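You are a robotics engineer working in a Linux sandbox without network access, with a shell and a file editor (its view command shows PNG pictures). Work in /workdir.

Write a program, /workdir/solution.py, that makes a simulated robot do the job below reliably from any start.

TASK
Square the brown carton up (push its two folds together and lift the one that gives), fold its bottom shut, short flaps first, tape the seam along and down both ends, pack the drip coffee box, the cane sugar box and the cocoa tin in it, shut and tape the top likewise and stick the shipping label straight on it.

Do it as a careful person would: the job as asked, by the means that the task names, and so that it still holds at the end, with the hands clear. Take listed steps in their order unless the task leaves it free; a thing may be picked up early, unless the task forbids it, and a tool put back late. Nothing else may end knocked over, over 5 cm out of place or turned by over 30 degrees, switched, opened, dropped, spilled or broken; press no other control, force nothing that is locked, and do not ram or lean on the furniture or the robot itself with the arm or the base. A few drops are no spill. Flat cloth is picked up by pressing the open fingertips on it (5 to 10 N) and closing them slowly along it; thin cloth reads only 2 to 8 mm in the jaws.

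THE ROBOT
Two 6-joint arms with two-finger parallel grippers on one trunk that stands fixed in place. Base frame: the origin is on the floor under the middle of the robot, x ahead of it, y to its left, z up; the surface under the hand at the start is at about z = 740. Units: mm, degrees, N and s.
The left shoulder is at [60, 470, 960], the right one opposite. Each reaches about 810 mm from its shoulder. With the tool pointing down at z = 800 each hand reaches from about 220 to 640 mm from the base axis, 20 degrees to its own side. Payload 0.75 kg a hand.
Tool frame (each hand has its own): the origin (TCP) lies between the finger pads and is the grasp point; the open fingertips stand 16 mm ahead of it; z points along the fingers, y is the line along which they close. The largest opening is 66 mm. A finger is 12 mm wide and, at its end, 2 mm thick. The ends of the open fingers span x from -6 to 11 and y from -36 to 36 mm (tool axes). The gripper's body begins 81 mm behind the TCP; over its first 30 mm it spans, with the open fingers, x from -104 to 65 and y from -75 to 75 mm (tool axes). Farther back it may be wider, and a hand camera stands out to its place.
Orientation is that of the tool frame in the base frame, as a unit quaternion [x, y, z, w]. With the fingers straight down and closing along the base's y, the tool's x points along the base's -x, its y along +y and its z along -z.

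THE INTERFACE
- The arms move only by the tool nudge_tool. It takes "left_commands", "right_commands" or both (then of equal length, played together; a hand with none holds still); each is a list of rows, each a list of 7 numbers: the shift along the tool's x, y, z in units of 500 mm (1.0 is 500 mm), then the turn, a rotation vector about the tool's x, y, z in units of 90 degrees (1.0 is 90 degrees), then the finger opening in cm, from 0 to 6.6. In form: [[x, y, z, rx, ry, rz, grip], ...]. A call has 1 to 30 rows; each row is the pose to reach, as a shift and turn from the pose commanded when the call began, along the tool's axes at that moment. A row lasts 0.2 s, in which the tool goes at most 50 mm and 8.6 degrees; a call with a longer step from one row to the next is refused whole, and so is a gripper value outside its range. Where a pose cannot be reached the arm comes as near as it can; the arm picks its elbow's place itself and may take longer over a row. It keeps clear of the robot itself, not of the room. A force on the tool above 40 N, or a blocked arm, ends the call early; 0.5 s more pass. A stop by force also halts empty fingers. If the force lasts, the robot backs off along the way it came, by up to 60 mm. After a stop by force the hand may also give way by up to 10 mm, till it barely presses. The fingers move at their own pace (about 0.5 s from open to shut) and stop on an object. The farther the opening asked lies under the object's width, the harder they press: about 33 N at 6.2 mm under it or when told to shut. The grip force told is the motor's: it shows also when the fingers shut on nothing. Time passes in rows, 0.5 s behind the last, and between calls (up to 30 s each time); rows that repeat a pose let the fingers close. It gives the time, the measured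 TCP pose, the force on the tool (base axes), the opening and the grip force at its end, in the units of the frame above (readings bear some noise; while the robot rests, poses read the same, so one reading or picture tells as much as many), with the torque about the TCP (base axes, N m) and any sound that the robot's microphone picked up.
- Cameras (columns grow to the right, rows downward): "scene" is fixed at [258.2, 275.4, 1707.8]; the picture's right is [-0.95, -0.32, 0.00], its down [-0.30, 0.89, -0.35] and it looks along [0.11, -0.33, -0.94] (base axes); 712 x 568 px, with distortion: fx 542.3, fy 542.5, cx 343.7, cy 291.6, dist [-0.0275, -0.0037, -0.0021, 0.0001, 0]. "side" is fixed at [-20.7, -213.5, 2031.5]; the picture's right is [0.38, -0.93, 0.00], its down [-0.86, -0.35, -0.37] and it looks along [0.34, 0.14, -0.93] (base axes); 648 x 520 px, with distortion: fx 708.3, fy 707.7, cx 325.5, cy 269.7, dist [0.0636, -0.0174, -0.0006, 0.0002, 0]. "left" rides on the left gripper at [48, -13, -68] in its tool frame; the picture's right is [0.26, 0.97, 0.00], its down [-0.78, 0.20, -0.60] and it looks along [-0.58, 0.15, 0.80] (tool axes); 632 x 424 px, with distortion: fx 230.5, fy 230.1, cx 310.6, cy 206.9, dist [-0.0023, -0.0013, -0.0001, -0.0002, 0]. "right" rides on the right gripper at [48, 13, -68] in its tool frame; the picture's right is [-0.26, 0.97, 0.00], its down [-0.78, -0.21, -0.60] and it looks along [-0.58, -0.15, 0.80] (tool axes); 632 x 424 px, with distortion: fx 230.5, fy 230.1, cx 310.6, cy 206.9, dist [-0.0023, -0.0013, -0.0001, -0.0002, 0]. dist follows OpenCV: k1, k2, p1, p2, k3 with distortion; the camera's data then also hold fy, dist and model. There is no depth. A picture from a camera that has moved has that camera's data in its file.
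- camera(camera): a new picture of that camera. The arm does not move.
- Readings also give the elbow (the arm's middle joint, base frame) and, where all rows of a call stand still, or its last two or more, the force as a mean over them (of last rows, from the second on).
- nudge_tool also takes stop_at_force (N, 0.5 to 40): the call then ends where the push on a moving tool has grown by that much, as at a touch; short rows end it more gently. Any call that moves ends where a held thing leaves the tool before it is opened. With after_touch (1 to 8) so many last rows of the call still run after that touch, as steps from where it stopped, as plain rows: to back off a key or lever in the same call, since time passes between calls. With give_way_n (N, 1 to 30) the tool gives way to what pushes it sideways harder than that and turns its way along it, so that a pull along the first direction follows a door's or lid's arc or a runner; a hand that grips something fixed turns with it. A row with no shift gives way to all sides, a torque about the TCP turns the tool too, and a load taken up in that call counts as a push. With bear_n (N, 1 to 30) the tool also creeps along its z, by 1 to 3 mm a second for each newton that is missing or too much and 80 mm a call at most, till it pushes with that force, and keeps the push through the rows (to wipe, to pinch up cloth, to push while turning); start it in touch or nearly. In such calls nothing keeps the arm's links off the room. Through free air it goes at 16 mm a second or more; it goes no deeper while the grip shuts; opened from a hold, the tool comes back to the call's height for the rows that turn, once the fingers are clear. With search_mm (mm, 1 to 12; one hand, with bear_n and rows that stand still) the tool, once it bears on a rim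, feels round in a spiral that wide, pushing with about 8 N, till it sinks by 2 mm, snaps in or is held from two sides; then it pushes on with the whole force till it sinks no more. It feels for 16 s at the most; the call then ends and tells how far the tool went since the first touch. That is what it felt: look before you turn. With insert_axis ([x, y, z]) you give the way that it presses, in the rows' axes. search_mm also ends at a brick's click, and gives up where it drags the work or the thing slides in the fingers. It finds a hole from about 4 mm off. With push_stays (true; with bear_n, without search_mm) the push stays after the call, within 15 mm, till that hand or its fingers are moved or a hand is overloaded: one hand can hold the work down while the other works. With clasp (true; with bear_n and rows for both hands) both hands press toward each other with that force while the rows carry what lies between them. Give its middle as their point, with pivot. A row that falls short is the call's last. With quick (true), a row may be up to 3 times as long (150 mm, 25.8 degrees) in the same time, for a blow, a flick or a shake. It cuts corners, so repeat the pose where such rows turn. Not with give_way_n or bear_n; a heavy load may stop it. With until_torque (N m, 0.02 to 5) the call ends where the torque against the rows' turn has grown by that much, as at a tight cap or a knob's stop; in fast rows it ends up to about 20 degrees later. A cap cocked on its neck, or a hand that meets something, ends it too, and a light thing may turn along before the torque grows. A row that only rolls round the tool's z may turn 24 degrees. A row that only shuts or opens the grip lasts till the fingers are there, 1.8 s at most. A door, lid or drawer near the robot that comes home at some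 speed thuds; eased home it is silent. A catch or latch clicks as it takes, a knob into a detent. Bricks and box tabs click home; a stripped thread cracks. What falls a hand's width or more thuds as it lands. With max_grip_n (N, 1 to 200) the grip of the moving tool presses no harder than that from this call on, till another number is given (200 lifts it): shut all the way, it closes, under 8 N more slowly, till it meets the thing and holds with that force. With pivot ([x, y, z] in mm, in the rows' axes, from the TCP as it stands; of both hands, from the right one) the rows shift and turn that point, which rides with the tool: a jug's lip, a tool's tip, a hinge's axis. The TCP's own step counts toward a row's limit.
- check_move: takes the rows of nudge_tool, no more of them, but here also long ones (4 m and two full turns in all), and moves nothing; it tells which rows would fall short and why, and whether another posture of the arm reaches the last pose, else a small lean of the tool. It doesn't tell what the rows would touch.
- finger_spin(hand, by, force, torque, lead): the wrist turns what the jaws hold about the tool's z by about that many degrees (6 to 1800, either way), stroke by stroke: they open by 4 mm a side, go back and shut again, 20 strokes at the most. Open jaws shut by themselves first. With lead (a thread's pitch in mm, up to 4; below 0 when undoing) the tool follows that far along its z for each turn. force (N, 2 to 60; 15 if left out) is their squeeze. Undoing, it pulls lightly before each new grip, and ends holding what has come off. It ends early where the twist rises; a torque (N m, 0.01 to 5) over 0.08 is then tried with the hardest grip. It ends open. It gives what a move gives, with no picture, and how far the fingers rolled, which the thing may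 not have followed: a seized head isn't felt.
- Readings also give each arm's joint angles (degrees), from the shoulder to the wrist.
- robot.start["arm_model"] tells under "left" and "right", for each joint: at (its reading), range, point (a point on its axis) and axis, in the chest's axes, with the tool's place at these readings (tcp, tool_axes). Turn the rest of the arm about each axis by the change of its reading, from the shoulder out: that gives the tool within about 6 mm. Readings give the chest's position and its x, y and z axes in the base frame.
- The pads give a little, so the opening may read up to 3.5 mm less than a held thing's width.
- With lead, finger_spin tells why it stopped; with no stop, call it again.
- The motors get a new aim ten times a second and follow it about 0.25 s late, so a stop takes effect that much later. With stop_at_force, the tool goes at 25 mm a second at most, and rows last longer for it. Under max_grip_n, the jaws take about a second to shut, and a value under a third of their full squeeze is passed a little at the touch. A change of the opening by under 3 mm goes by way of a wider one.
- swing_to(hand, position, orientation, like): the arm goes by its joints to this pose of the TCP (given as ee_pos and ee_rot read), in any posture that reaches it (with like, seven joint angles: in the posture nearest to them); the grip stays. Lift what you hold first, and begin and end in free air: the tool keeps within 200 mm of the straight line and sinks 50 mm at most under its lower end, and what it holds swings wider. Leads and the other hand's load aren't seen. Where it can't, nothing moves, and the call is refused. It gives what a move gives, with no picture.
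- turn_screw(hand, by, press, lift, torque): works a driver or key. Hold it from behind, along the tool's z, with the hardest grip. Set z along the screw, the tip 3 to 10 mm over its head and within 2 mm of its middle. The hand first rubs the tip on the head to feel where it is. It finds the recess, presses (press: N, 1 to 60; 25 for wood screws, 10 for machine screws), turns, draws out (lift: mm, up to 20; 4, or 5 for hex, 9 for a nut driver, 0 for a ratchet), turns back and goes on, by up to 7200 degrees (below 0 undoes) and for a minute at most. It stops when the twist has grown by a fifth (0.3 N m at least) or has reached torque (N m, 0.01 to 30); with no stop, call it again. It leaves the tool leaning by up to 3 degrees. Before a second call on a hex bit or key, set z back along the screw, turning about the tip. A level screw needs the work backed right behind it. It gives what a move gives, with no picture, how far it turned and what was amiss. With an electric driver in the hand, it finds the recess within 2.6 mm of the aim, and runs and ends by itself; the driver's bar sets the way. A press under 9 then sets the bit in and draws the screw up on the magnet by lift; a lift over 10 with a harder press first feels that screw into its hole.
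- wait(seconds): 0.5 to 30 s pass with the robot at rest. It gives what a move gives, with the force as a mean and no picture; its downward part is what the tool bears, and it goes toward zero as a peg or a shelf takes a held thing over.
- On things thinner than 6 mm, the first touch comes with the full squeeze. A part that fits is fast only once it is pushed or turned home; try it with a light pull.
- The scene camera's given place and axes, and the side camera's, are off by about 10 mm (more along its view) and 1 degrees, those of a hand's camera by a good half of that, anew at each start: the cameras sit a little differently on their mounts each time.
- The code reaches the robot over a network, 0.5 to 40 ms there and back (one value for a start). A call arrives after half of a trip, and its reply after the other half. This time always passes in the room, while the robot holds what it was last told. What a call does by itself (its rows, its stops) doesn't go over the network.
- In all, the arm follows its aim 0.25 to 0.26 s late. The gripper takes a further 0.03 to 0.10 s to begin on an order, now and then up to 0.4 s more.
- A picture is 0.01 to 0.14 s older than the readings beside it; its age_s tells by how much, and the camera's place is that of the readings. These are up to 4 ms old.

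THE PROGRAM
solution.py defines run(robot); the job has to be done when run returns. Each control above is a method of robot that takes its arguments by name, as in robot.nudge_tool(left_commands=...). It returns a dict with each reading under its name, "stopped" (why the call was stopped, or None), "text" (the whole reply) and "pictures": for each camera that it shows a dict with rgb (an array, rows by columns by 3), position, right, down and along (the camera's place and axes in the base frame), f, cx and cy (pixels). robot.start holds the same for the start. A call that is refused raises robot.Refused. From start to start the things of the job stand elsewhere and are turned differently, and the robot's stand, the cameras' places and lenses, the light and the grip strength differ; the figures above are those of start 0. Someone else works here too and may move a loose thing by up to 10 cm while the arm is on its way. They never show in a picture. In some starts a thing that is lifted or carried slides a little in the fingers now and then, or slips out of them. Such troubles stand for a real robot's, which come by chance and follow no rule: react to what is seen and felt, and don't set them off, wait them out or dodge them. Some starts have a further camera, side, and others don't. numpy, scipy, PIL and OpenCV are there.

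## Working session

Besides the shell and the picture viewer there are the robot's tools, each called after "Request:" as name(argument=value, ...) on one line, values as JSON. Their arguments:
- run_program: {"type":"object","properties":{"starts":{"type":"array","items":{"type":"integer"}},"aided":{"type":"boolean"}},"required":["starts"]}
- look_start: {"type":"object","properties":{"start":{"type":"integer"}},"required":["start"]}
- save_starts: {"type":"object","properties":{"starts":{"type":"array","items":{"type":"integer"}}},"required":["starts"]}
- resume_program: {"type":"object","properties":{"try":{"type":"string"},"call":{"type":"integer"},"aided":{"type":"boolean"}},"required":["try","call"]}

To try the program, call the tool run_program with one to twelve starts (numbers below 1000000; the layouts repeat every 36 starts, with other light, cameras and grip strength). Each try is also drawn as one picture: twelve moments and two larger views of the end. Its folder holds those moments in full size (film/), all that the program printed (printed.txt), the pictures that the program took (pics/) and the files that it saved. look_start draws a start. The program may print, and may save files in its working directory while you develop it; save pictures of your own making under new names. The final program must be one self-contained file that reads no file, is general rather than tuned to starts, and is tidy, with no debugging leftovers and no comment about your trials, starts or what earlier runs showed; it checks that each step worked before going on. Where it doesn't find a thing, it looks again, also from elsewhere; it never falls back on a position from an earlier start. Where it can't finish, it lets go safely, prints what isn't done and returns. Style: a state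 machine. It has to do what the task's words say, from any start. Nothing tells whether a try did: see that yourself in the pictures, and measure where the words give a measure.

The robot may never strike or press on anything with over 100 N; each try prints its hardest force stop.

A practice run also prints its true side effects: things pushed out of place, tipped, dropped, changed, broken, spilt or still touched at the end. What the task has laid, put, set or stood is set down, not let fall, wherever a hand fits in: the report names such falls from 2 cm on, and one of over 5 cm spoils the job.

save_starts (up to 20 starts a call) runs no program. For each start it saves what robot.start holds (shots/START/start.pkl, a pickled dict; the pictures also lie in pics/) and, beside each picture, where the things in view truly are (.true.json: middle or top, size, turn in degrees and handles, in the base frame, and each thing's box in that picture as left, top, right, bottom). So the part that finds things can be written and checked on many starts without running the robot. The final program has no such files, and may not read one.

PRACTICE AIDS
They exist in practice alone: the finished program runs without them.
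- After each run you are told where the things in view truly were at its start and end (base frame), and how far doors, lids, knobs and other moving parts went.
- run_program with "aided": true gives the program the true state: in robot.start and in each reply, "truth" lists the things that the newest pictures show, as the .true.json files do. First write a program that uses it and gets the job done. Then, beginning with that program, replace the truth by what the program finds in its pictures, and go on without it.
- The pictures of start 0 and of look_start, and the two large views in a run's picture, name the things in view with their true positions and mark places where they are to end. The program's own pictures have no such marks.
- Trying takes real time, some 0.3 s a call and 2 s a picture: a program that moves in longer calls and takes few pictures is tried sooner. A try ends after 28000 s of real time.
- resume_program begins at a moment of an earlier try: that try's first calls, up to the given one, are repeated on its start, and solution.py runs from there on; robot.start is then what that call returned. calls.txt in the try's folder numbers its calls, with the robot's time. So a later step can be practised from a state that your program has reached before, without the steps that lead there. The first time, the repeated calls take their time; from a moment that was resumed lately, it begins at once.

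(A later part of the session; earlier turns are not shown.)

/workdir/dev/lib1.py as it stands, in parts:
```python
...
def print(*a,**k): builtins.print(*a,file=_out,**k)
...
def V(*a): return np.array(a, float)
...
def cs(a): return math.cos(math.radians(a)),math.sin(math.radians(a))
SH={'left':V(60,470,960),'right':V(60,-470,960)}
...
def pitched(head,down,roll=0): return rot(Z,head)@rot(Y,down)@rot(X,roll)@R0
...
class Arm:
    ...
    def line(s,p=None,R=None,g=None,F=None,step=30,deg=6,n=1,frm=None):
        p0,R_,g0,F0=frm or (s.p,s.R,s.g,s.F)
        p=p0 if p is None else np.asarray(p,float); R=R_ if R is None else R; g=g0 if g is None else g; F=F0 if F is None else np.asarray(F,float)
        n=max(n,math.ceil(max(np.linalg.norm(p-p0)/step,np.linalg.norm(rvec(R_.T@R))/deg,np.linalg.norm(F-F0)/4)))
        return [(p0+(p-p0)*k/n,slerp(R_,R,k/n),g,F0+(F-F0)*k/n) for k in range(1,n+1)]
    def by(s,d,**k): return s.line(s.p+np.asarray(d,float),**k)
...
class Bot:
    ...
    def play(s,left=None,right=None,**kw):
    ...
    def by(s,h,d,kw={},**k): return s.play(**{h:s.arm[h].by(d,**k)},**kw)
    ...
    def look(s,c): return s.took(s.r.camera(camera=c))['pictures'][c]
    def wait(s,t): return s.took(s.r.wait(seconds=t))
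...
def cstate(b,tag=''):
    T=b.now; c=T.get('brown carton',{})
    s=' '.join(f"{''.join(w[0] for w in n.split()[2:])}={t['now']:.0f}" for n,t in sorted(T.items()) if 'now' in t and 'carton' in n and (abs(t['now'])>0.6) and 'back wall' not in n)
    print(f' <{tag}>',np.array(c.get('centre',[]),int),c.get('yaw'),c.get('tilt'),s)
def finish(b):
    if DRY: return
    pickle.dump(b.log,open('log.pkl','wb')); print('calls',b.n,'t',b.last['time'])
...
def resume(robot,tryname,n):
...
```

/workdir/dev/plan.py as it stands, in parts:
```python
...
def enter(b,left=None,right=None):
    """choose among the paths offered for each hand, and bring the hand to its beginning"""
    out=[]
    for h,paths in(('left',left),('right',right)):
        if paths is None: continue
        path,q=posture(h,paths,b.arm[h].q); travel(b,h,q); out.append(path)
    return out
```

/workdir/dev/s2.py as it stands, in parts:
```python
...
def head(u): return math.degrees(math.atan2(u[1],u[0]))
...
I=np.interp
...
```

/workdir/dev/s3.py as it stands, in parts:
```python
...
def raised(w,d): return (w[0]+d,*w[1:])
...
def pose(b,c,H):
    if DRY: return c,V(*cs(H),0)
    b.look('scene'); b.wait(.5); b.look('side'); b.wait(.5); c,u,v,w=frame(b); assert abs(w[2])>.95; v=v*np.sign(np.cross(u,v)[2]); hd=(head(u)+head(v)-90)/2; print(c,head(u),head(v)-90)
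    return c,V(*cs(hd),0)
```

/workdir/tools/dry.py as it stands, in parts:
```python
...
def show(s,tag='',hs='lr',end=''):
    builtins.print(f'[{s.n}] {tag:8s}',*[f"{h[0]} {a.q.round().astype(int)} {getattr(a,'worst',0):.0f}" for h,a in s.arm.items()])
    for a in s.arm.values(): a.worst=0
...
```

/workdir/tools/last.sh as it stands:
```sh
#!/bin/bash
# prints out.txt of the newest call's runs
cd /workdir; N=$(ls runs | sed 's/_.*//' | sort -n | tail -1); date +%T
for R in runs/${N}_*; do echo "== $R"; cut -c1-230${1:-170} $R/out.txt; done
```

```bash
cd /workdir; cat dev/s1.py dev/plan.py dev/s3.py dev/e10.py; sed -n 1,30p dev/s2.py
```

```text
def toggle(b,f=22):
    pr,pl=geom(b); L,R=b.L,b.R; u=unit((pr-pl)*V(1,1,0)); hd=math.degrees(math.atan2(u[1],u[0]))
    z=land(b,list(SH),[(pl-12*u)[:2],(pr+22*u)[:2]],[pitched(hd,68),pitched(hd+180,58)])
    b.play(L.to(V(*L.P[:2],z['left']-3)),R.to(V(*R.P[:2],z['right']+3)))
    b.play(L.by(6*u,n=3),R.by(-24*u,step=6))
    b.play(L.line(F=f*u),R.line(F=-f*u)); b.show('full',end=''); cstate(b)
    b.by('right',(0,0,24),step=4); b.show('',end=''); cstate(b)
    return u,hd,z
def overbend(b,u,hd,z,top=135,amax=35):
    L,R=b.L,b.R; L.tip=R.tip=V(-5,0,16); th0=ang(b)
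    H=L.P*V(1,1,0)+u*211+Z*(z['left']+3.5-1)
    def pose(th,al,pl,pr,f):
        ca,sa=cs(al); cb,sb=cs(th-al); A=H+210*(-u*ca+Z*sa); B=H+150*(u*cb+Z*sb); d=unit(B-A); e=1+3*min(th,90)/90
        return way(L,A-e*d,pitched(hd,pl),F=f*d),way(R,B+e*d,pitched(hd+180,pr),F=-f*d)
    I=np.interp
    ths=np.arange(th0+4,top+1,4.); path=[pose(t,I(t,[50,top],[0,amax]),I(t,[15,60,top],[68,45,15]),I(t,[30,top],[58,30]),I(t,[10,25,45,90,135],[17,12,10,5,4])) for t in ths]
    for i in range(0,len(path),5):
        b.play(*map(list,zip(*path[i:i+5]))); b.show('%.0f'%ths[i:i+5][-1],end=''); cstate(b)
    b.look('side'); b.look('scene')
    ths=np.arange(top-4,89,-4.); path=[pose(t,I(t,[94,top],[0,amax]),I(t,[100,top],[42,15]),30,I(t,[90,135],[0,4])) for t in ths]
    for i in range(0,len(path),6):
        b.play(*map(list,zip(*path[i:i+6]))); b.show('%.0f'%ths[i:i+6][-1],end=''); cstate(b)
    b.play(L.by(-40*u+25*Z,F=(0,0,0),step=10),R.by(50*u,F=(0,0,0),step=10)); cstate(b,'free')
def tube(b):
    """centre of the carton and axes: u along the front wall to the right, w toward the bottom flaps"""
    T=b.T; p=V(*T['brown carton back wall']['pivot']); q=V(*T['brown carton left wall']['pivot']); u=unit(p-q)
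    a=V(*T['brown carton left wall']['axis']); c=V(*T['brown carton left wall']['centre'])+u*106.7
    return c,u,unit(a)
def clasp(b,c,u,r0,p0=30,f=7):
    L,R=b.L,b.R; L.tip=R.tip=V(0,0,16); hd=math.degrees(math.atan2(u[1],u[0]))
    RL,RR=pitched(hd,p0,r0),pitched(hd+180,p0,-r0)
    b.play(L.to(c-u*150,RL,g=66),R.to(c+u*150,RR,g=66))
    b.play(L.to(c-u*110,step=12),R.to(c+u*110,step=12)); b.play(L.line(F=f*u),R.line(F=-f*u)); b.show('clasp',end=''); cstate(b)
def carry(b,keys,f=7):
    """keys: (centre, heading, roll, pitch)"""
    L,R=b.L,b.R; P=[]
    for a,e in zip(keys,keys[1:]):
        n=math.ceil(max(np.linalg.norm(e[0]-a[0])/20,*[abs(e[k]-a[k])/5 for k in(1,2,3)],1))
        for k in range(1,n+1):
            c,hd,r,p=[x+(y-x)*k/n for x,y in zip(a,e)]; u=V(*cs(hd),0); tilt=p*math.cos(math.radians(r))
            P.append((way(L,c-110*u,pitched(hd,0,r)@rot(Y,tilt),F=f*u),way(R,c+110*u,pitched(hd+180,0,-r)@rot(Y,tilt),F=-f*u)))
    b.play(*map(list,zip(*P))); b.show('carry',end=''); cstate(b)
def letgo(b,u):
    L,R=b.L,b.R; b.play(L.line(F=(0,0,0))+L.by(-35*u,F=(0,0,0),step=12),R.line(F=(0,0,0))+R.by(35*u,F=(0,0,0),step=12)); cstate(b,'free')
HAND=np.array([[0,0,16],[0,36,16],[0,-36,16],[0,75,-90],[0,-75,-90],[-104,0,-100],[65,0,-85],[0,0,-200]],float)
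def dense(path,deg=8,mm=40):
    out=[path[0][:2]]
    for a,e in zip(path,path[1:]):
        n=math.ceil(max(np.linalg.norm(e[0]-a[0])/mm,np.linalg.norm(rvec(a[1].T@e[1]))/deg,1e-3))
        out+=[(a[0]+(e[0]-a[0])*k/n,slerp(a[1],e[1],k/n)) for k in range(1,n+1)]
    return out
def room(h,path,q):
    """least distance (degrees, or 2 mm of reach) from a limit along a path begun in posture q"""
    m=30.
    for p,R in dense(path):
        d=LU+LF-np.linalg.norm(p-LT*R[:,2]-SH[h])
        if d<2: return -100+d
        n=ik(h,p,R,q); m=min(m,d/2,(n-LO).min(),(HI-n).min(),45-abs(n-q).max()); q=n
    return m
def posture(h,paths,now=None):
    """the path and the first posture with the most room; earlier paths are preferred"""
    best=(-999,paths[0],None)
    for i,path in enumerate(paths):
        for q in iks(h,*path[0][:2]):
            m=min(room(h,path,q),14)-i*.5-(0 if now is None else abs(q-now).max()/200)
            if m>best[0]: best=(m,path,q)
    if best[0]<0: print('NO ROOM',h,best[0],best[2])
    if best[2] is None: raise RuntimeError(f'out of reach {h} {paths[0][0][0]}')
    return best[1],best[2]
def clear(b,h,q0,q1):
    for t in np.linspace(0,1,25)[1:-1]:
        p,R=fk(h,q0+(q1-q0)*t); P=p+HAND@R.T
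        if P[:,2].min()<min(845,fk(h,q0)[0][2]-30,fk(h,q1)[0][2]-30): b.why=('low',t,P[P[:,2].argmin()]); return False
        for c,hd,size,top in getattr(b,'things',[]):
            Q=(P-c)@rot(Z,hd)
            if ((abs(Q[:,0])<size[0]+12)&(abs(Q[:,1])<size[1]+12)&(P[:,2]<top+12)).any(): b.why=('thing',t,P[0]); return False
    return True
def joints(b,h,q):
    a=b.arm[h]; a.dir=np.sign(q-a.q); a.q=q; a.p,a.R=fk(h,q); a.F=np.zeros(3); qc=a.command(q,a.F); a.cmd=fk(h,qc)
    return b.took(b.r.swing_to(hand=h,position=list(map(float,a.cmd[0])),orientation=list(map(float,Rot.from_matrix(a.cmd[1]).as_quat())),like=list(map(float,np.insert(qc,2,0)))))
def travel(b,h,q):
    a=b.arm[h]
    if not (abs(q-a.q).max()<70 and clear(b,h,a.q,q)):
        up=lambda w:np.r_[25,-12,88,w[3:]]
        for via in ([np.r_[up(q)[:3],(q+a.q)[3:]/2]],[up(a.q),up(q)]):
            s=[a.q,*via,q]
            if all(clear(b,h,x,y) for x,y in zip(s,s[1:])): break
        else: print('NOT CLEAR',h,b.why,a.q,q)
        for x in via: joints(b,h,x)
    joints(b,h,q)
def enter(b,left=None,right=None):
    """choose among the paths offered for each hand, and bring the hand to its beginning"""
    out=[]
    for h,paths in(('left',left),('right',right)):
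        if paths is None: continue
        path,q=posture(h,paths,b.arm[h].q); travel(b,h,q); out.append(path)
    return out
def arc(a,c,n,half,zh,r,heading,pitch,roll,ths,f=0,off=0):
    """waypoints of a tip on the outer face of the flap that lies toward n from the middle c"""
    out=[]
    for th,f,off in np.broadcast(ths,f,off):
        co,si=cs(th); m=n*co+Z*si; P=c*V(1,1,0)+n*(half-r*si)+Z*(zh+r*co)+m*(3+off)
        out.append(way(a,P,pitched(heading(th,P),pitch(th),roll),0,-f*m))
    return out
def raised(w,d): return (w[0]+d,*w[1:])
def inplane(h): return lambda t,P:head(P-SH[h])
def trace(b,l,r,i,j): return b.play(b.L.line(*l[i],step=15)+l[i+1:j],b.R.line(*r[i],step=15)+r[i+1:j])
def shortflaps(b,c,u,zh,top=152,r=48):
    L,R=b.L,b.R; L.tip=R.tip=V(0,0,16); hd=head(u); pitch=lambda t:I(t,[0,90,150],[28,45,75])
    ths=np.r_[0,0,np.linspace(5,top,20),np.arange(top-10,79,-10)]; f=np.minimum(5,ths/15)*(np.arange(len(ths))<22); off=np.r_[35,3,ths[2:]*0]
    l,r=arc(L,c,-u,106.7,zh,r,inplane('left'),pitch,0,ths,f,off),arc(R,c,u,106.7,zh,r,lambda t,P:hd+180-I(t,[60,130],[20,5]),pitch,180,ths,f,off)
    enter(b,[[raised(l[0],70*Z)]+l],[[raised(r[0],70*Z)]+r])
    trace(b,l,r,0,1); trace(b,l,r,1,2); b.show('at',end=''); cstate(b)
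    for i in range(2,22,5): trace(b,l,r,i,i+5); b.show('%.0f'%ths[i+4],end=''); cstate(b)
    b.wait(10); cstate(b,'held')
    trace(b,l,r,22,99); b.play(L.by(80*Z-40*u),R.by(80*Z+40*u)); cstate(b,'free')
def fork(a,c,u,zh,ths,f,off,side,r=55,g=32):
    """the flap to the left of u stands between the fingers; side 1 pushes it in, -1 out"""
    a.tip=V(0,side*g/2,16); v=np.cross(Z,u); out=[]
    for th,f,off in np.broadcast(ths,f,off):
        co,si=cs(th); m=side*(v*co+Z*si); P=c*V(1,1,0)+v*(76.7-r*si)+Z*(zh+r*co)+m*2+v*side*off-22*u
        if side>0 and th<0: P=P+v*(75-r)*-si
        hd=head(P-SH['left']) if a.h=='left' else head(u)-12
        out.append(way(a,P,pitched(hd,I(th,[20,70],[58,42]),I(th,[20,60],[0,-45])),g,-f*m))
    return out
def splay(b,c,u,zh,top=-72):
    ths=np.r_[0,np.linspace(0,top,11),np.linspace(top+10,-25,4)]; f=np.minimum(3,-ths/12)*(np.arange(16)<12); off=np.r_[14,ths[1:]*0]
    P=[fork(a,c,s*u,zh,ths,f,off,-1) for a,s in((b.L,1),(b.R,-1))]
    l,r=enter(b,*[[[raised(p[0],60*Z)]+p+[raised(p[-1],70*Z)]] for p in P])
    for i in(0,1,2): trace(b,l,r,i,i+1)
    b.show('at',end=''); cstate(b); trace(b,l,r,3,8); b.show('',end=''); cstate(b); trace(b,l,r,8,13); b.show('',end=''); cstate(b); b.wait(5)
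    trace(b,l,r,13,17); trace(b,l,r,17,18); cstate(b,'free')
def longflaps(b,c,u,zh,th0=-33,press=10):
    L,R=b.L,b.R; v=np.cross(Z,u); top=c*V(1,1,0)+zh*Z
    ths=np.r_[th0,np.linspace(th0,90,17)]; f=np.minimum(4.5,(ths-th0)/10); off=np.r_[15,ths[1:]*0]
    P=[fork(a,c,s*u,zh,ths,f,off,1) for a,s in((b.L,1),(b.R,-1))]
    l,r=enter(b,*[[[raised(p[0],60*Z)]+p] for p in P])
    for i in(0,1,2): trace(b,l,r,i,i+1)
    b.show('at',end=''); cstate(b)
    for i in range(3,19,4): trace(b,l,r,i,i+4); b.show('%.0f'%ths[i+2],end=''); cstate(b)
    b.play(L.line(F=-5*Z),R.line(F=-8*Z)); b.wait(3); cstate(b)
    L.tip=V(0,33,16); b.play(L.to(top+v*40+Z*22-u*30,g=66,F=(0,0,0),step=8)); cstate(b,'left off')
    b.play(L.to(top+v*33+Z*15-u*35,pitched(head(top-SH['left']),42,0),step=8)); L.tip=V(0,0,16)
    b.play(L.to(top+Z*5-u*35,step=8)); b.play(L.line(F=-press*Z)); b.show('hold',end=''); cstate(b)
    b.play(right=R.by(70*Z+30*u,F=(0,0,0))); b.show('hold',end=''); cstate(b)
def clasp_path(b,keys,f,e=108,cross=45):
    """keys: (centre, heading, roll, pitch)"""
    P=[]
    for a,z in zip(keys,keys[1:]):
        n=math.ceil(max(np.linalg.norm(z[0]-a[0])/20,*[abs(z[k]-a[k])/5 for k in(1,2,3)],1))
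        for k in range(len(P)>0,n+1):
            c,hd,r,p=[x+(y-x)*k/n for x,y in zip(a,z)]; u=V(*cs(hd),0)
            P.append([way(A,c-s*e*u,pitched(hd+90-90*s,0,s*r+cross)@rot(Y,p*1.414*cs(s*r+cross)[0]),66,s*f*u) for A,s in((b.L,1),(b.R,-1))])
    return list(map(list,zip(*P)))
def turnover(b,keys,f=15):
    L,R=b.L,b.R; L.tip=R.tip=V(0,0,16); u0=V(*cs(keys[0][1]),0); u1=V(*cs(keys[-1][1]),0); c=[[],[]]
    free=lambda w,d:(w[0]+d,w[1],66,np.zeros(3)); best=-1e9
    for cross in(45,-45):
        c=[[[free(p[0],s*45*u0+70*Z),free(p[0],s*42*u0),free(p[0],0),*p,free(p[-1],0),free(p[-1],s*35*u1),free(p[-1],s*45*u1+200*Z)]] for p,s in zip(clasp_path(b,keys,f,cross=cross),(-1,1))]
        m=min(max([room(h,p[0],q) for q in iks(h,*p[0][0][:2])]+[-999]) for h,p in zip(SH,c)); print('cross',cross,m)
        if m>best: best,paths=m,c
    l,r=enter(b,*paths); n=len(l)
    for i in range(4): trace(b,l,r,i,i+1)
    b.show('clasp',end=''); cstate(b)
    for i in range(4,n-3,10): trace(b,l,r,i,min(i+10,n-3)); b.show('carry',end=''); cstate(b)
    for i in range(n-3,n): trace(b,l,r,i,i+1)
    cstate(b,'free')
def pose(b,c,H):
    if DRY: return c,V(*cs(H),0)
    b.look('scene'); b.wait(.5); b.look('side'); b.wait(.5); c,u,v,w=frame(b); assert abs(w[2])>.95; v=v*np.sign(np.cross(u,v)[2]); hd=(head(u)+head(v)-90)/2; print(c,head(u),head(v)-90)
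    return c,V(*cs(hd),0)
def run(robot):
    b=resume(robot,'021_start84',34)
    try:
        c2=V(384,-65,866.5); H=-58
        c,u=pose(b,c2,H); b.things=[(c,head(u),(108,78),993)]
        splay(b,c,u,917); c,u=pose(b,c2,H); b.things=[(c,head(u),(108,120),993)]
        shortflaps(b,c,u,913); c,u=pose(b,c2,H)
        assert DRY or min(b.T[f'brown carton {s} bottom flap']['now'] for s in('left','right'))>84
        longflaps(b,c,u,917); b.look('side'); b.look('scene'); b.wait(.5); print(b.L.q,b.R.q)
    finally: finish(b)
def frame(b):
    """centre, u (along the long walls), v (front to back), w (toward the bottom flaps)"""
    T=b.T; p=V(*T['brown carton back wall']['pivot']); q=V(*T['brown carton left wall']['pivot']); u=unit(p-q)
    w=unit(V(*T['brown carton left wall']['axis'])); v=unit(q-V(*T['brown carton left wall']['centre'])-1.75*u)
    return (p+q)/2-75*v,u,v,w
def head(u): return math.degrees(math.atan2(u[1],u[0]))
def clasp2(b,c,hd,r0,p0,f,g,ro=0,e=108):
    L,R=b.L,b.R; L.tip=R.tip=V(0,0,16); u=V(*cs(hd),0); tilt=p0*math.cos(math.radians(r0))
    RL,RR=pitched(hd,0,r0)@rot(Y,tilt),pitched(hd+180,0,-r0)@rot(Y,tilt)@rot(Z,ro)
    b.play(L.to(c-u*150,RL,g=g),R.to(c+u*150,RR,g=g))
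    b.play(L.to(c-u*e,step=12),R.to(c+u*e,step=12)); b.play(L.line(F=f*u),R.line(F=-f*u)); b.show('clasp',end=''); cstate(b)
def carry2(b,keys,f,ro=0,e=108):
    L,R=b.L,b.R; P=[]
    for a,z in zip(keys,keys[1:]):
        n=math.ceil(max(np.linalg.norm(z[0]-a[0])/20,*[abs(z[k]-a[k])/5 for k in(1,2,3)],1))
        for k in range(1,n+1):
            c,hd,r,p=[x+(y-x)*k/n for x,y in zip(a,z)]; u=V(*cs(hd),0); tilt=p*math.cos(math.radians(r))
            P.append((way(L,c-e*u,pitched(hd,0,r)@rot(Y,tilt),F=f*u),way(R,c+e*u,pitched(hd+180,0,-r)@rot(Y,tilt)@rot(Z,ro),F=-f*u)))
    b.play(*map(list,zip(*P))); b.show('carry',end=''); cstate(b)
I=np.interp
def shortflaps(b,c,u,zh,reps,r=50,g=66):
    L,R=b.L,b.R; L.tip=R.tip=V(0,0,16); hd=head(u)
    def pose(th,off=0,f=3):
        co,si=cs(th); p=I(th,[0,90,140,165],[30,45,66,85]); out=[]
        for a,sg,h,ro in((L,-1,hd,-180),(R,1,hd+180,180)):
            n=sg*u*co+Z*si; P=c*V(1,1,0)+sg*u*(106.7-r*si)+Z*(zh+r*co)+n*(4+off)
            out.append(way(a,P,pitched(h,p,ro),g,-f*n))
        return out
    s=pose(0,40,0)
    b.play(L.by(-u*20)+L.line(*s[0],frm=(L.p-u*20,L.R,L.g,L.F)),R.by(u*20)+R.line(*s[1],frm=(R.p+u*20,R.R,R.g,R.F)))
```

Request:
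resume_program(try="021_start84", call=34, aided=true)

```text
start 84: the program crashed; ended at 112 s after 36 calls; force stops 0; side effects: none; picture: runs/022_start84/film.png
truly, at the start (base frame, mm): drip coffee box middle [317.0, 152.0, 761.0], turned -160.0 degrees; brown carton inside top [388.0, -47.0, 818.0], turned -90.0 degrees; cane sugar box middle [403.0, 263.0, 755.0], turned -139.0 degrees; cocoa tin middle [599.0, 94.0, 760.0], turned 92.0 degrees; shipping label middle [531.0, 258.0, 815.0], turned -90.0 degrees; brown carton back bottom flap middle [344.0, -197.0, 751.0], turned to 0.0 degrees (shut 90.0, open 0.0); brown carton front bottom flap middle [344.0, -47.0, 742.0], turned to 0.0 degrees (shut 90.0, open 0.0); brown carton left bottom flap middle [348.0, -17.0, 748.0], turned to 0.0 degrees (shut 90.0, open 0.0); brown carton back wall middle [433.0, -197.0, 751.0], turned to 178.0 degrees (shut 90.0, open 0.0); brown carton left wall middle [433.0, -17.0, 748.0], turned to 2.0 degrees (shut 90.0, open 0.0); brown carton back top flap middle [522.0, -197.0, 751.0], turned to 0.0 degrees (shut 90.0, open 0.0); brown carton front top flap middle [522.0, -47.0, 742.0], turned to 0.0 degrees (shut 90.0, open 0.0); brown carton left top flap middle [518.0, -17.0, 748.0], turned to 0.0 degrees (shut 90.0, open 0.0); label feeder middle [564.0, 258.0, 777.0], turned -90.0 degrees; red tape gun middle [457.0, -458.0, 769.0], turned 10.0 degrees
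truly, at the end (base frame, mm): brown carton middle [325.0, -90.0, 866.0], turned -79.0 degrees; drip coffee box middle [317.0, 152.0, 761.0], turned -160.0 degrees; brown carton inside top [400.0, -75.0, 911.0], turned -79.0 degrees; cane sugar box middle [403.0, 263.0, 755.0], turned -139.0 degrees; cocoa tin middle [599.0, 94.0, 760.0], turned 92.0 degrees; shipping label middle [531.0, 258.0, 815.0], turned -90.0 degrees; brown carton left bottom flap middle [386.0, -11.0, 910.0], turned to 94.6 degrees (shut 90.0, open 0.0); brown carton right bottom flap middle [416.0, -146.0, 911.0], turned to 92.9 degrees (shut 90.0, open 0.0); brown carton left wall middle [381.0, 26.0, 866.0], turned to 87.4 degrees (shut 90.0, open 0.0); brown carton back bottom flap middle [482.0, -66.0, 955.0], turned to -7.3 degrees (shut 90.0, open 0.0); brown carton right wall middle [422.0, -183.0, 866.0], turned to 87.4 degrees (shut 90.0, open 0.0); brown carton front bottom flap middle [301.0, -95.0, 946.0], turned to -40.0 degrees (shut 90.0, open 0.0); brown carton back wall middle [477.0, -67.0, 866.0], turned to 92.6 degrees (shut 90.0, open 0.0); brown carton left top flap middle [381.0, 26.0, 782.0], turned to 0.0 degrees (shut 90.0, open 0.0); brown carton right top flap middle [422.0, -183.0, 782.0], turned to -0.0 degrees (shut 90.0, open 0.0); brown carton front top flap middle [326.0, -90.0, 778.0], turned to 0.9 degrees (shut 90.0, open 0.0)
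truly, parts that move: brown carton back bottom flap turns from 90 (shut) to 0 (open) degrees: 0 at the start, -18.7 to 0 on the way, -7.3 at the end; brown carton front bottom flap turns from 90 (shut) to 0 (open) degrees: 0 at the start, -72.1 to 0.1 on the way, -40 at the end; brown carton left bottom flap turns from 90 (shut) to 0 (open) degrees: 0 at the start, 0 to 148.6 on the way, 94.6 at the end; brown carton back wall turns from 90 (shut) to 0 (open) degrees: 178 at the start, 77 to 178 on the way, 92.6 at the end; brown carton left wall turns from 90 (shut) to 0 (open) degrees: 2 at the start, 2 to 103 on the way, 87.4 at the end; brown carton back top flap turns from 90 (shut) to 0 (open) degrees: 0 at the start, -0.1 to 9.4 on the way, 0.4 at the end; brown carton front top flap turns from 90 (shut) to 0 (open) degrees: 0 at the start, -2 to 1.6 on the way, 0.9 at the end; brown carton left top flap turns from 90 (shut) to 0 (open) degrees: 0 at the start, 0 to 0 on the way, 0 at the end
Traceback (most recent call last):
  File "solution.py", line 401, in run
    longflaps(b,c,u,917); b.look('side'); b.look('scene'); b.wait(.5); print(b.L.q,b.R.q)
    ~~~~~~~~~^^^^^^^^^^^
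  File "solution.py", line 358, in longflaps
    l,r=enter(b,*[[[raised(p[0],60*Z)]+p] for p in P])
        ~~~~~^^^^^^^^^^^^^^^^^^^^^^^^^^^^^^^^^^^^^^^^^
  File "solution.py", line 317, in enter
    path,q=posture(h,paths,b.arm[h].q); travel(b,h,q); out.append(path)
           ~~~~~~~^^^^^^^^^^^^^^^^^^^^
  File "solution.py", line 289, in posture
    if best[2] is None: raise RuntimeError(f'out of reach {h} {paths[0][0][0]}')
                        ^^^^^^^^^^^^^^^^^^^^^^^^^^^^^^^^^^^^^^^^^^^^^^^^^^^^^^^^
RuntimeError: out of reach left [ 511.8  -38.5 1035.6]
```

```bash
cd /workdir; tools/last.sh | grep -v LIMIT
```

```text
17:53:23
== runs/022_start84
[382.5 -65.4 866. ] -58.052520541291976 -60.05653133752304
[45] at l [434.   -8.3 971. ] e[-1.2 -0.2 -1. ] F[-4  4 -2] r [ 329.8 -121.4  973.2] e[0.1 1.3 1.2] F[4 4 0] <> [ 315 -103  866] -60.0 90 bbf=-1 fbf=-2 lw=88 rw=88
[46]  l [448.9  -5.4 967.9] e[-14.5 -14.    5.2] F[-8  0  6] r [ 303.9 -135.3  970.7] e[2.2 4.3 8. ] F[7 7 6] <> [ 313 -107  866] -72.0 90 bbf=-15 fbf=-20 lw=100 rw=100
[47]  l [465.1   0.2 953.4] e[-16.2 -19.3  17.5] F[-4 -2 17] r [ 286.4 -148.5  940.9] e[2.7 1.8 5. ] F[3 3 5] <> [ 328 -104  866] -74.0 90 bbf=-19 btf=9 fbf=-70 ftf=-2 lw=103 rw=103
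STOP 49 stopped in row 4 (left hand): the held thing left the tool; the commanded pose is now the measured one
 <free> [329 -95 866] -76.0 90 bbf=-7 btf=1 fbf=-40 lw=86 rw=86
[404.3 -81.7 866. ] -76.22840028291759 -79.4534747093699
[59] at l [379.7  29.1 960.9] e[-0.8  0.7 -0.1] F[-2  4  0] r [ 427.5 -191.5  959.6] e[-0.5  0.4 -1.4] F[ 1 -1  0] <> [329 -95 866] -76.0 90 bbf=-7 fbf=-40 lw=86 rw=86
[60] 36 l [387.4  -2.8 956.1] e[ 0.2 -0.2  2.4] F[-4  6  4] r [ 426.9 -167.2  954.2] e[ 5.6 -6.4  0.5] F[-3 -6  1] <> [332 -99 866] -76.0 90 bbf=-7 fbf=-40 lbf=30 lw=85 rbf=28 rw=85
[61] 75 l [389.3 -23.6 930.6] e[-2.  -1.7  1.9] F[-4  7  9] r [ 421.3 -144.1  928. ] e[ 4.2 -2.6 -0.6] F[ 0 -3  3] <> [ 330 -100  866] -76.0 90 bbf=-7 fbf=-40 ftf=2 lbf=82 lw=85 rbf=71 rw=85
[62] 113 l [389.8 -24.7 896.7] e[-1.5 -3.  -0.1] F[-2  1  5] r [ 417.5 -144.   894.5] e[ 0.3 -2.2 -2.2] F[-3 -1  3] <> [ 331 -105  866] -76.0 90 bbf=-7 fbf=-40 ftf=1 lbf=134 lw=87 rbf=111 rw=87
[63] 152 l [385.4 -15.7 886.4] e[ -1.7 -13.6  14.4] F[ 1 -8  9] r [ 419.8 -155.4  876.5] e[-1.6  6.   4.5] F[-5  4  4] <> [329 -99 867] -77.0 90 bbf=-7 fbf=-40 lbf=148 lw=86 rbf=141 rw=86
 <held> [329 -98 867] -77.0 90 bbf=-7 fbf=-40 lbf=149 lw=86 rbf=141 rw=86
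 <free> [325 -90 866] -79.0 90 bbf=-7 fbf=-40 ftf=1 lbf=95 lw=87 rbf=93 rw=87
[400.9 -78.8 866. ] -79.01134890350603 -80.96184073828934
NO ROOM left -999 None
calls 70 t 111.6
```

View /workdir/runs/022_start84/film.png

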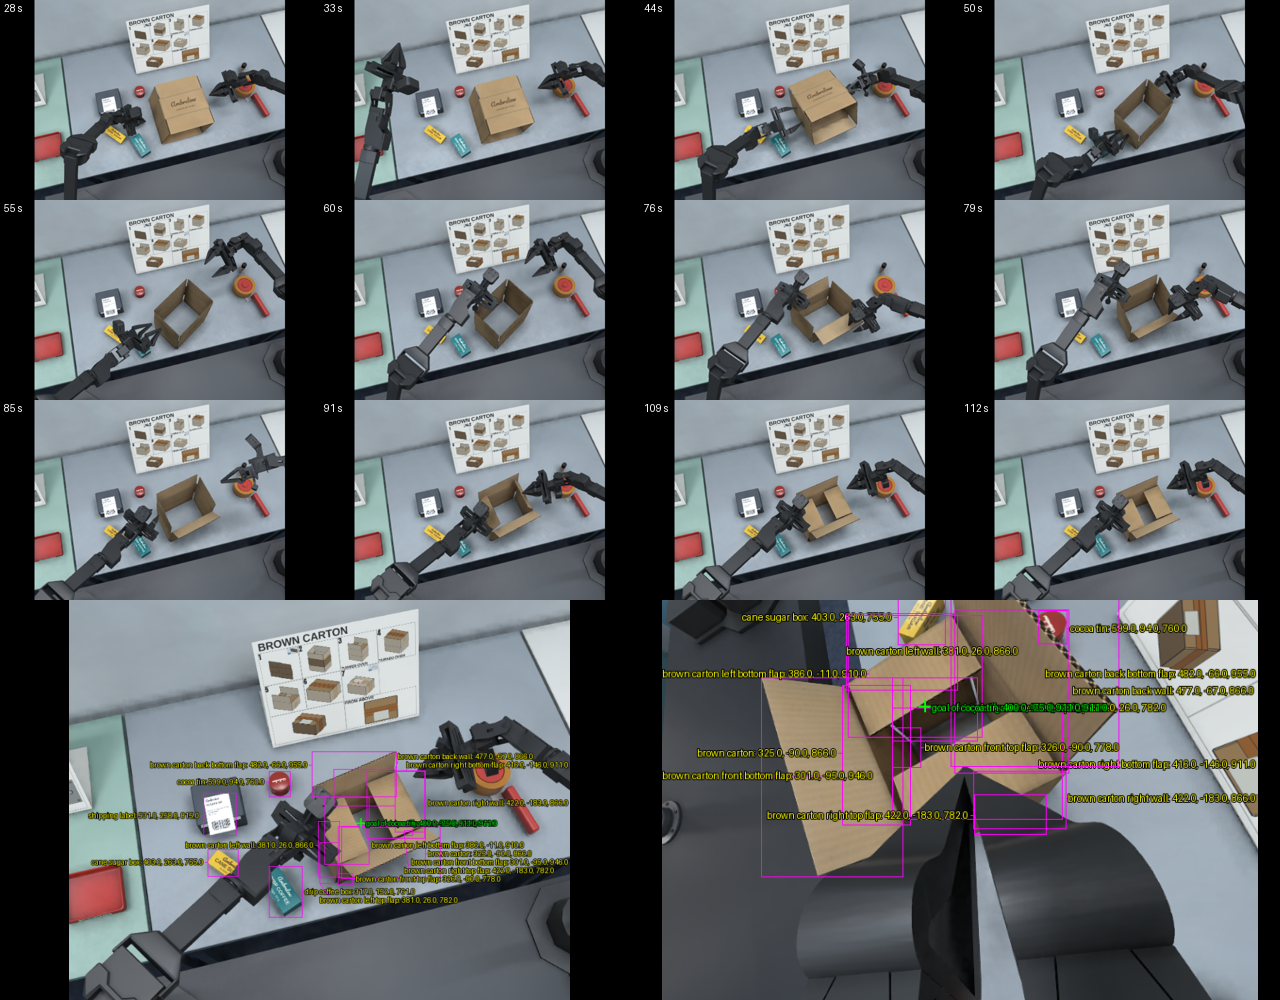

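```bash
cd /workdir; cat tools/mk.sh tools/dry.py
cat > dev/s4.py <<'E'
class Box:
    def __init__(s,c,u,rim): s.c=V(c[0],c[1],rim); s.u=u; s.v=np.cross(Z,u)
    def at(s,u,v,z): return s.c+u*s.u+v*s.v+z*Z
def hand(a,P,tip,hd,pitch,roll,g,F=(0,0,0)):
    """pose with the tool's point tip at P; hd None: in the arm's own plane"""
    p=P
    for _ in range(3):
        R=pitched(head(p-SH[a.h]) if hd is None else hd,pitch,roll); p=P-R@tip
    return p,R,g,np.asarray(F,float)
def ends(b,B):
    return (b.L,-1,None),(b.R,1,head(B.u)+180-12)
def run2(b,l,r,i,j,tag=''):
    b.play(l and b.L.line(*l[i],step=15)+l[i+1:j],r and b.R.line(*r[i],step=15)+r[i+1:j]); b.show(tag,end=''); cstate(b)
def shut(b,B,top=122,r=48,p=36):
    P=[]
    for a,e,hd in ends(b,B):
        alt=[]
        for flip in(0,180):
            k=-1 if flip else 1; mid=V(0,0,16); tI=V(0,-e*k*34,16); tO=V(0,e*k*33,16); a.tip=mid
            def short(th,off=0):
                co,si=cs(th); m=e*B.u*co+Z*si
                return hand(a,B.at(e*(106.7-r*si),0,r*co)+m*(3+off),mid,hd,I(th,[0,90,125],[28,38,48]),flip,40,-m*min(4,th/20)*(off==0))
            def inner(u,v,z,ro,f=0): return hand(a,B.at(e*u,-v,z),tI,hd,p,flip+e*ro,66,-f*Z)
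            w=[raised(short(0,35),70*Z),short(0,35),short(0,3)]+[short(t) for t in np.linspace(5,top,14)]      #0..16
            w+=[short(t,1) for t in(105,90,75,60)]+[hand(a,B.at(e*140,0,50),mid,hd,p,flip,66)]                #17..21
            w+=[inner(140,25,50,10),inner(66,25,45,10),inner(66,25,20,10),inner(66,25,-6,15,2)]               #22..25
            w+=[inner(66,25,-6,x,2) for x in np.linspace(21,78,11)]                                           #26..36
            O=(w[-1][0]+w[-1][1]@tO-B.c); ou,ov,oz=O@B.u,76.7+O@B.v,O[2]-3.5; th0=math.degrees(math.atan2(ov,oz)); rr=math.hypot(ov,oz)
            for th in np.linspace(th0,87,13)[1:]:                                                             #37..48
                co,si=cs(th); w.append(hand(a,B.at(ou+e*I(th,[th0,87],[0,8]),rr*si-76.7,3.5+rr*co),tO,hd,p,flip+e*I(th,[th0,62,87],[78,25,-12]),66,-Z*I(th,[th0,87],[2,4])))
            co=B.at(ou+e*8,rr-76.7,5)
            if e>0: w+=[hand(a,co,V(0,e*k*g/2,16),hd,p+6,flip-e*12,g,-9*Z) for g in(66,55,44,33,22,11,0)]      #49..55
            else:
                far=lambda u,v,z,f=0:hand(a,B.at(-u,v,z),V(0,k*33,16),hd,p+4,flip,66,f)
                w+=[raised(w[-1],25*Z)[:3]+(np.zeros(3),),far(135,40,45),far(135,97,50),far(45,97,50),far(45,81,50)]  #49..53
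                for th in np.linspace(6,90,13):
                    co,si=cs(th); m=B.v*co+Z*si; rr=I(th,[0,90],[48,44]); w.append(far(45,76.7-rr*si+2*co,3.5+rr*co+2*si,-m*min(4,th/15)))
                w.append((*w[-1][:3],-10*Z))
            alt.append(w)
        P.append(alt)
    l,r=enter(b,*P)
    for i,j,t in((0,1,''),(1,2,''),(2,3,'at'),(3,10,'short'),(10,17,'short')): run2(b,l,r,i,j,t)
    b.wait(5)
    for i,j,t in((17,21,'back'),(21,22,''),(22,23,''),(23,24,'over'),(24,26,'down'),(26,31,'roll'),(31,37,'roll'),(37,43,'arc'),(43,49,'arc')): run2(b,l,r,i,j,t)
    b.look('side'); run2(b,None,r,49,56,'pin')
    for i,j in((49,50),(50,51),(51,52),(52,53),(53,54),(54,60),(60,68)): run2(b,l,None,i,j,'far')
    b.play(right=b.R.by(70*Z+30*B.u,F=(0,0,0))); b.show('hold',end=''); cstate(b)
E
cat > dev/e11.py <<'E'
def run(robot):
    b=resume(robot,'021_start84',34)
    try:
        c2=V(384,-65,866.5); H=-58
        c,u=pose(b,c2,H); b.things=[(c,head(u),(108,78),993)]
        shut(b,Box(c,u,913)); b.look('side'); b.look('scene'); b.wait(.5); print(b.L.q,b.R.q)
    finally: finish(b)
E
sed -i 's#dev/s3.py#dev/s3.py dev/s4.py#' tools/mk.sh; tools/mk.sh dev/e11.py; python3 tools/dry.py 021_start84 34 | cut -c1-200 | tail -50
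```

```text
cd /workdir; cat dev/lib1.py dev/s1.py dev/s2.py dev/plan.py dev/s3.py "$@" > solution.py
"""dry run of solution.py: tools/dry.py TRY CALL  (kinematics only, truth frozen)"""
import sys,pickle,builtins
src=open('/workdir/solution.py').read(); G={}
exec(src,G); G['DRY']=True
class Fake:
    dry=True
    def __init__(s,start): s.start=start
    def __getattr__(s,n): return lambda **k:dict(stopped=None,text='',pictures={k.get('camera'):None})
start={}
if len(sys.argv)>2:
    for k,a,r in pickle.load(open(f'/workdir/runs/{sys.argv[1]}/log.pkl','rb')):
        start.update(r)
        if k==int(sys.argv[2]): break
else:
    start=pickle.load(open(f'/workdir/shots/{sys.argv[1]}/start.pkl','rb'))
    start['truth']=pickle.load(open(f'/workdir/runs/013_start84/log.pkl','rb'))[0][2]['truth']
def show(s,tag='',hs='lr',end=''):
    builtins.print(f'[{s.n}] {tag:8s}',*[f"{h[0]} {a.q.round().astype(int)} {getattr(a,'worst',0):.0f}" for h,a in s.arm.items()])
    for a in s.arm.values(): a.worst=0
G['Bot'].show=show; G['cstate']=lambda *a:None
G['run'](Fake(start))
[38]          l [ 59  -7 124   0   2   0] 424 r [  12   26   78   61   90 -106] 538
[39]          l [ 59   1 130   0 -13   0] 331 r [  12   31   84   62   85 -115] 503
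[40] at       l [ 59   6 123   0 -11   0] 338 r [  16   29   87   63   81 -115] 485
[41] short    l [ 59  15 110   0   0   0] 394 r [  23   27   90   60   73 -111] 477
[42] short    l [ 59  22 103   0  13   0] 424 r [  27   29   90   48   64 -106] 469
[44] back     l [ 59  15 110   0   0   0] 416 r [  23   27   90   59   72 -111] 469
[45]          l [ 59   1 124   0   2   0] 385 r [  15   28   83   55   82 -110] 491
[46]          l [ 66   1 123   0   3  10] 342 r [  14   18   99   55   79 -105] 478
[47] over     l [ 65  13 106   0   6  10] 409 r [  24   15  103   59   71 -102] 433
[48] down     l [ 65  19 109   0  -2  15] 406 r [  24   20  106   62   66 -104] 417
[49] roll     l [ 64  19 106   0   1  44] 410 r [ 25  20 104  61  67 -72] 420
[50] roll     l [ 62  19 104   0   3  78] 418 r [ 26  22  98  60  68 -35] 439
[51] arc      l [ 59  20 103   0   3  24] 422 r [ 27  29  88  59  70 -91] 477
[52] arc      l [ 58  22 101   0   3 -12] 428 r [  28   31   86   59   69 -120] 482
[54] pin      l [ 58  22 101   0   3 -12] 0 r [  30   25   94   54   64 -119] 488
[55] far      l [ 58  19 100   0   7 -12] 434 r [  30   25   94   54   64 -119] 0
[56] far      l [ 58   2 120   0   8   0] 422 r [  30   25   94   54   64 -119] 0
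[57] far      l [ 52   3 118   0   9   0] 361 r [  30   25   94   54   64 -119] 0
[58] far      l [53 18 97  0 15  0] 444 r [  30   25   94   54   64 -119] 0
[59] far      l [54 17 98  0 15  0] 443 r [  30   25   94   54   64 -119] 0
[60] far      l [57 18 99  0 13  0] 442 r [  30   25   94   54   64 -119] 0
[61] far      l [ 59  21 102   0   7   0] 434 r [  30   25   94   54   64 -119] 0
[62] hold     l [ 59  21 102   0   7   0] 0 r [  26   20   87   50   74 -111] 478
[ 58.9  20.7 102.   -0.    7.3   0. ] [  25.7   20.    87.3   50.2   74.4 -111.4]
```

Request:
resume_program(try="021_start84", call=34, aided=true)

```text
start 84: the program ran to its end; ended at 108 s after 35 calls; force stops 0; side effects: mo carton front bottom is still touched; mo carton left bottom is still touched; mo carton right bottom is still touched; picture: runs/023_start84/film.png
truly, at the start (base frame, mm): drip coffee box middle [317.0, 152.0, 761.0], turned -160.0 degrees; brown carton inside top [388.0, -47.0, 818.0], turned -90.0 degrees; cane sugar box middle [403.0, 263.0, 755.0], turned -139.0 degrees; cocoa tin middle [599.0, 94.0, 760.0], turned 92.0 degrees; shipping label middle [531.0, 258.0, 815.0], turned -90.0 degrees; brown carton back bottom flap middle [344.0, -197.0, 751.0], turned to 0.0 degrees (shut 90.0, open 0.0); brown carton front bottom flap middle [344.0, -47.0, 742.0], turned to 0.0 degrees (shut 90.0, open 0.0); brown carton left bottom flap middle [348.0, -17.0, 748.0], turned to 0.0 degrees (shut 90.0, open 0.0); brown carton back wall middle [433.0, -197.0, 751.0], turned to 178.0 degrees (shut 90.0, open 0.0); brown carton left wall middle [433.0, -17.0, 748.0], turned to 2.0 degrees (shut 90.0, open 0.0); brown carton back top flap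 middle [522.0, -197.0, 751.0], turned to 0.0 degrees (shut 90.0, open 0.0); brown carton front top flap middle [522.0, -47.0, 742.0], turned to 0.0 degrees (shut 90.0, open 0.0); brown carton left top flap middle [518.0, -17.0, 748.0], turned to 0.0 degrees (shut 90.0, open 0.0); label feeder middle [564.0, 258.0, 777.0], turned -90.0 degrees; red tape gun middle [457.0, -458.0, 769.0], turned 10.0 degrees
truly, at the end (base frame, mm): brown carton middle [361.0, -95.0, 901.0], turned -53.0 degrees; drip coffee box middle [317.0, 152.0, 761.0], turned -160.0 degrees; brown carton inside top [420.0, -42.0, 940.0], turned -53.0 degrees; cane sugar box middle [403.0, 263.0, 755.0], turned -139.0 degrees; cocoa tin middle [599.0, 94.0, 760.0], turned 92.0 degrees; shipping label middle [531.0, 258.0, 815.0], turned -90.0 degrees; brown carton left bottom flap middle [376.0, 12.0, 906.0], turned to 129.3 degrees (shut 90.0, open 0.0); brown carton front bottom flap middle [351.0, -84.0, 988.0], turned to -9.5 degrees (shut 90.0, open 0.0); brown carton left wall middle [361.0, 32.0, 879.0], turned to 87.3 degrees (shut 90.0, open 0.0); brown carton right bottom flap middle [465.0, -97.0, 966.0], turned to 73.6 degrees (shut 90.0, open 0.0); brown carton right wall middle [489.0, -136.0, 915.0], turned to 87.3 degrees (shut 90.0, open 0.0); brown carton back wall middle [488.0, -9.0, 894.0], turned to 92.7 degrees (shut 90.0, open 0.0); brown carton left top flap middle [366.0, 18.0, 795.0], turned to 0.0 degrees (shut 90.0, open 0.0); brown carton back bottom flap middle [483.0, 6.0, 981.0], turned to -0.4 degrees (shut 90.0, open 0.0); brown carton front top flap middle [367.0, -110.0, 813.0], turned to 1.1 degrees (shut 90.0, open 0.0); brown carton back top flap middle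 [493.0, -24.0, 806.0], turned to 0.5 degrees (shut 90.0, open 0.0)
truly, parts that move: brown carton back bottom flap turns from 90 (shut) to 0 (open) degrees: 0 at the start, -0.4 to 0 on the way, -0.4 at the end; brown carton front bottom flap turns from 90 (shut) to 0 (open) degrees: 0 at the start, -9.5 to 36 on the way, -9.5 at the end; brown carton left bottom flap turns from 90 (shut) to 0 (open) degrees: 0 at the start, 0 to 129.3 on the way, 129.3 at the end; brown carton back wall turns from 90 (shut) to 0 (open) degrees: 178 at the start, 87.6 to 178 on the way, 92.7 at the end; brown carton left wall turns from 90 (shut) to 0 (open) degrees: 2 at the start, 2 to 92.4 on the way, 87.3 at the end; brown carton back top flap turns from 90 (shut) to 0 (open) degrees: 0 at the start, 0 to 0.5 on the way, 0.5 at the end; brown carton front top flap turns from 90 (shut) to 0 (open) degrees: 0 at the start, -5.8 to 8.6 on the way, 1.1 at the end; brown carton left top flap turns from 90 (shut) to 0 (open) degrees: 0 at the start, 0 to 0 on the way, 0 at the end
```

```bash
cd /workdir; tools/last.sh | grep -v LIMIT
```

```text
18:02:55
== runs/023_start84
[382.5 -65.4 866. ] -58.052520541291976 -60.05653133752304
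[42]  l [ 307.8   57.6 1031.8] e[-0.3 -1.1  0.8] F[-1  2 -1] r [ 459.4 -190.3 1032.8] e[ 2.5 -0.8  1.8] F[-3  0  0] <> [ 316 -104  866] -58.0 90 lw=88 rw=88
[43]  l [304.2  57.6 961.8] e[-3.9 -1.1  0.8] F[ 1 -1  1] r [ 458.  -190.9  962.2] e[ 1.1 -1.4  1.2] F[1 0 2] <> [ 316 -104  866] -58.0 90 lw=88 rw=88
[44] at l [321.6  30.1 961.8] e[-3.  -1.1  0.8] F[-1  4  1] r [ 440.1 -161.1  963.3] e[-0.4  1.   2.3] F[ 6  1 -1] <> [ 316 -104  866] -58.0 90 lw=88 rw=88
[45] short l [345.   -9.6 941.8] e[-3.  -1.7  1.5] F[-5  8  5] r [ 419.4 -123.   942.5] e[ 2.4 -0.1  2.2] F[ 3 -1  6] <> [ 318 -107  866] -58.0 90 lbf=64 lw=87 rbf=55 rw=87
[46] short l [348.  -17.2 901.1] e[-1.4 -7.  11. ] F[ 0 -1 10] r [ 427.6 -122.3  906.6] e[12.  -1.7 16.5] F[-1 -3 16] <> [ 320 -107  866] -58.0 90 fbf=2 ftf=-1 lbf=126 lw=87 rbf=110 rw=87
[48] back l [345.9  -8.2 941.2] e[-2.1 -0.3  0.7] F[ 2 -3 -1] r [ 417.8 -122.5  943.4] e[0.7 0.5 2.9] F[ 0  0 -3] <> [ 317 -104  866] -59.0 90 fbf=1 ftf=-1 lbf=86 lw=87 rbf=64 rw=87
[49]  l [307.9  53.9 963.2] e[-2.6 -0.7  0.2] F[ 2 -3 -1] r [ 454.8 -186.4  964.6] e[ 0.3 -0.9  1.6] F[-5 -1  0] <> [ 317 -104  866] -59.0 90 fbf=1 ftf=-1 lbf=86 lw=87 rbf=64 rw=87
[50]  l [259.7  25.2 969.7] e[-0.2  0.3  1.9] F[ 0  3 -1] r [ 400.1 -205.6  970.1] e[-0.2  0.3  2.3] F[ 5  1 -1] <> [ 317 -104  866] -59.0 90 fbf=1 ftf=-1 lbf=86 lw=87 rbf=64 rw=87
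[51] over l [298.7 -37.7 962.9] e[0.5 1.3 0.1] F[-2  3  0] r [ 361.5 -142.1  964.2] e[-0.7  0.4  1.4] F[5 1 0] <> [ 317 -104  866] -59.0 90 fbf=1 ftf=-1 lbf=86 lw=87 rbf=64 rw=87
[52] down l [300.9 -41.3 919. ] e[ 1.3 -1.   4.9] F[-1  0  8] r [ 361.4 -139.4  915. ] e[-0.9  1.3  0.9] F[1 0 5] <> [ 317 -104  866] -59.0 90 fbf=1 ftf=-1 lbf=112 lw=88 rbf=106 rw=88
[53] roll l [320.4 -44.  933.8] e[9.3 0.9 7.8] F[0 4 7] r [ 363.7 -130.5  927.1] e[-3.7 -0.7  1. ] F[-5 -5  6] <> [ 319 -102  866] -58.0 90 fbf=16 ftf=-2 lbf=105 lw=87 rbf=104 rw=87
[54] roll l [335.7 -41.9 939.8] e[5.7 0.4 5.9] F[-2  4  5] r [ 374.9 -117.3  930.9] e[-7.1  1.4 -3. ] F[-5 -3  0] <> [326 -93 867] -58.0 90 fbf=36 ftf=-1 lbf=102 lw=88 rbf=101 rw=88
[55] arc l [363.7 -27.5 925.9] e[-1.3  1.5 -5.4] F[-3  3  3] r [413.9 -97.  929.6] e[ 0.4 -1.4 -3.7] F[-4 -2  2] <> [367 -76 866] -56.0 90 fbf=15 ftf=-1 lbf=102 lw=89 rbf=86 rw=89
[56] arc l [378.3 -32.  934.6] e[ 2.5 -0.9  9.6] F[-6 10 13] r [418.2 -88.  924.3] e[ 0.7 -1.3 -1. ] F[-2 -5  7] <> [375 -77 866] -56.0 90 fbf=10 ftf=-6 lbf=79 lw=90 rbf=78 rw=90
[58] pin l [379.3 -29.8 921.2] e[ 3.6  1.2 -3.8] F[-2  3  4] r [ 395.  -107.5  920.5] e[ 6.7 -6.6  2.5] F[ 5 -2 10] <> [380 -74 866] -60.0 88 fbf=-2 ftf=-2 lbf=91 lw=92 rbf=85 rw=92
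[59] far l [377.7 -29.4 951.7] e[2.  1.6 1.7] F[ 0  0 -4] r [ 393.2 -108.3  920.3] e[ 4.9 -7.4  2.3] F[ 3 -3 10] <> [379 -74 866] -61.0 88 fbf=-2 ftf=-1 lbf=74 lw=92 rbf=85 rw=92
[60] far l [318.   54.8 957.4] e[-1.4  1.4 -0.6] F[ 2 -4 -1] r [ 392.8 -108.3  920.3] e[ 4.6 -7.4  2.3] F[ 2 -2  9] <> [379 -74 866] -61.0 88 fbf=-1 ftf=-1 lbf=74 lw=92 rbf=85 rw=92
[61] far l [369.9  80.5 962.9] e[-0.5  0.8 -0.1] F[-3  4  0] r [ 392.7 -108.2  920.3] e[ 4.5 -7.3  2.3] F[ 2 -4 10] <> [379 -74 866] -61.0 87 fbf=-1 ftf=-1 lbf=74 lw=92 rbf=85 rw=92
[62] far l [415.5   3.8 963.1] e[-0.8  0.7  0.1] F[-3  5  0] r [ 392.6 -108.2  920.4] e[ 4.4 -7.3  2.4] F[ 2 -3  9] <> [379 -74 866] -61.0 87 fbf=-1 ftf=-1 lbf=74 lw=92 rbf=85 rw=92
[63] far l [405.2  -1.  963.5] e[3.1 3.5 0.5] F[ 6 -4  0] r [ 392.3 -108.3  920.4] e[ 4.  -7.3  2.4] F[ 2 -4 10] <> [378 -74 866] -61.0 87 fbf=-1 ftf=-1 lbf=74 lw=92 rbf=85 rw=92
[64] far l [384.8 -11.7 954.3] e[12.1  8.2  1.6] F[6 2 6] r [ 386.3 -107.5  919.2] e[-1.9 -6.5  1.2] F[-1 -8  8] <> [373 -72 866] -56.0 83 ftf=-1 lbf=74 lw=91 rbf=86 rw=91
[65] far l [371.5 -15.8 907.4] e[ 12.4  11.2 -11.1] F[ 6  0 11] r [ 380.1 -106.1  914.5] e[-8.2 -5.1 -3.5] F[-2 -5  6] <> [366 -69 862] -51.0 79 fbf=-6 ftf=9 lbf=113 lw=88 rbf=76 rw=88
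[66] hold l [372.3 -19.2 914.5] e[13.2  7.8 -4. ] F[ 5 -2 14] r [ 378.3 -115.8  962.6] e[-25.4  10.8 -25.4] F[ -5   4 -18] <> [361 -95 900] -53.0 93 fbf=-10 ftf=1 lbf=129 lw=87 rbf=74 rw=87
[ 59.   20.7 102.   -0.    7.3   0. ] [  25.8   18.9   88.9   50.4   73.2 -111.1]
calls 69 t 107.5
```

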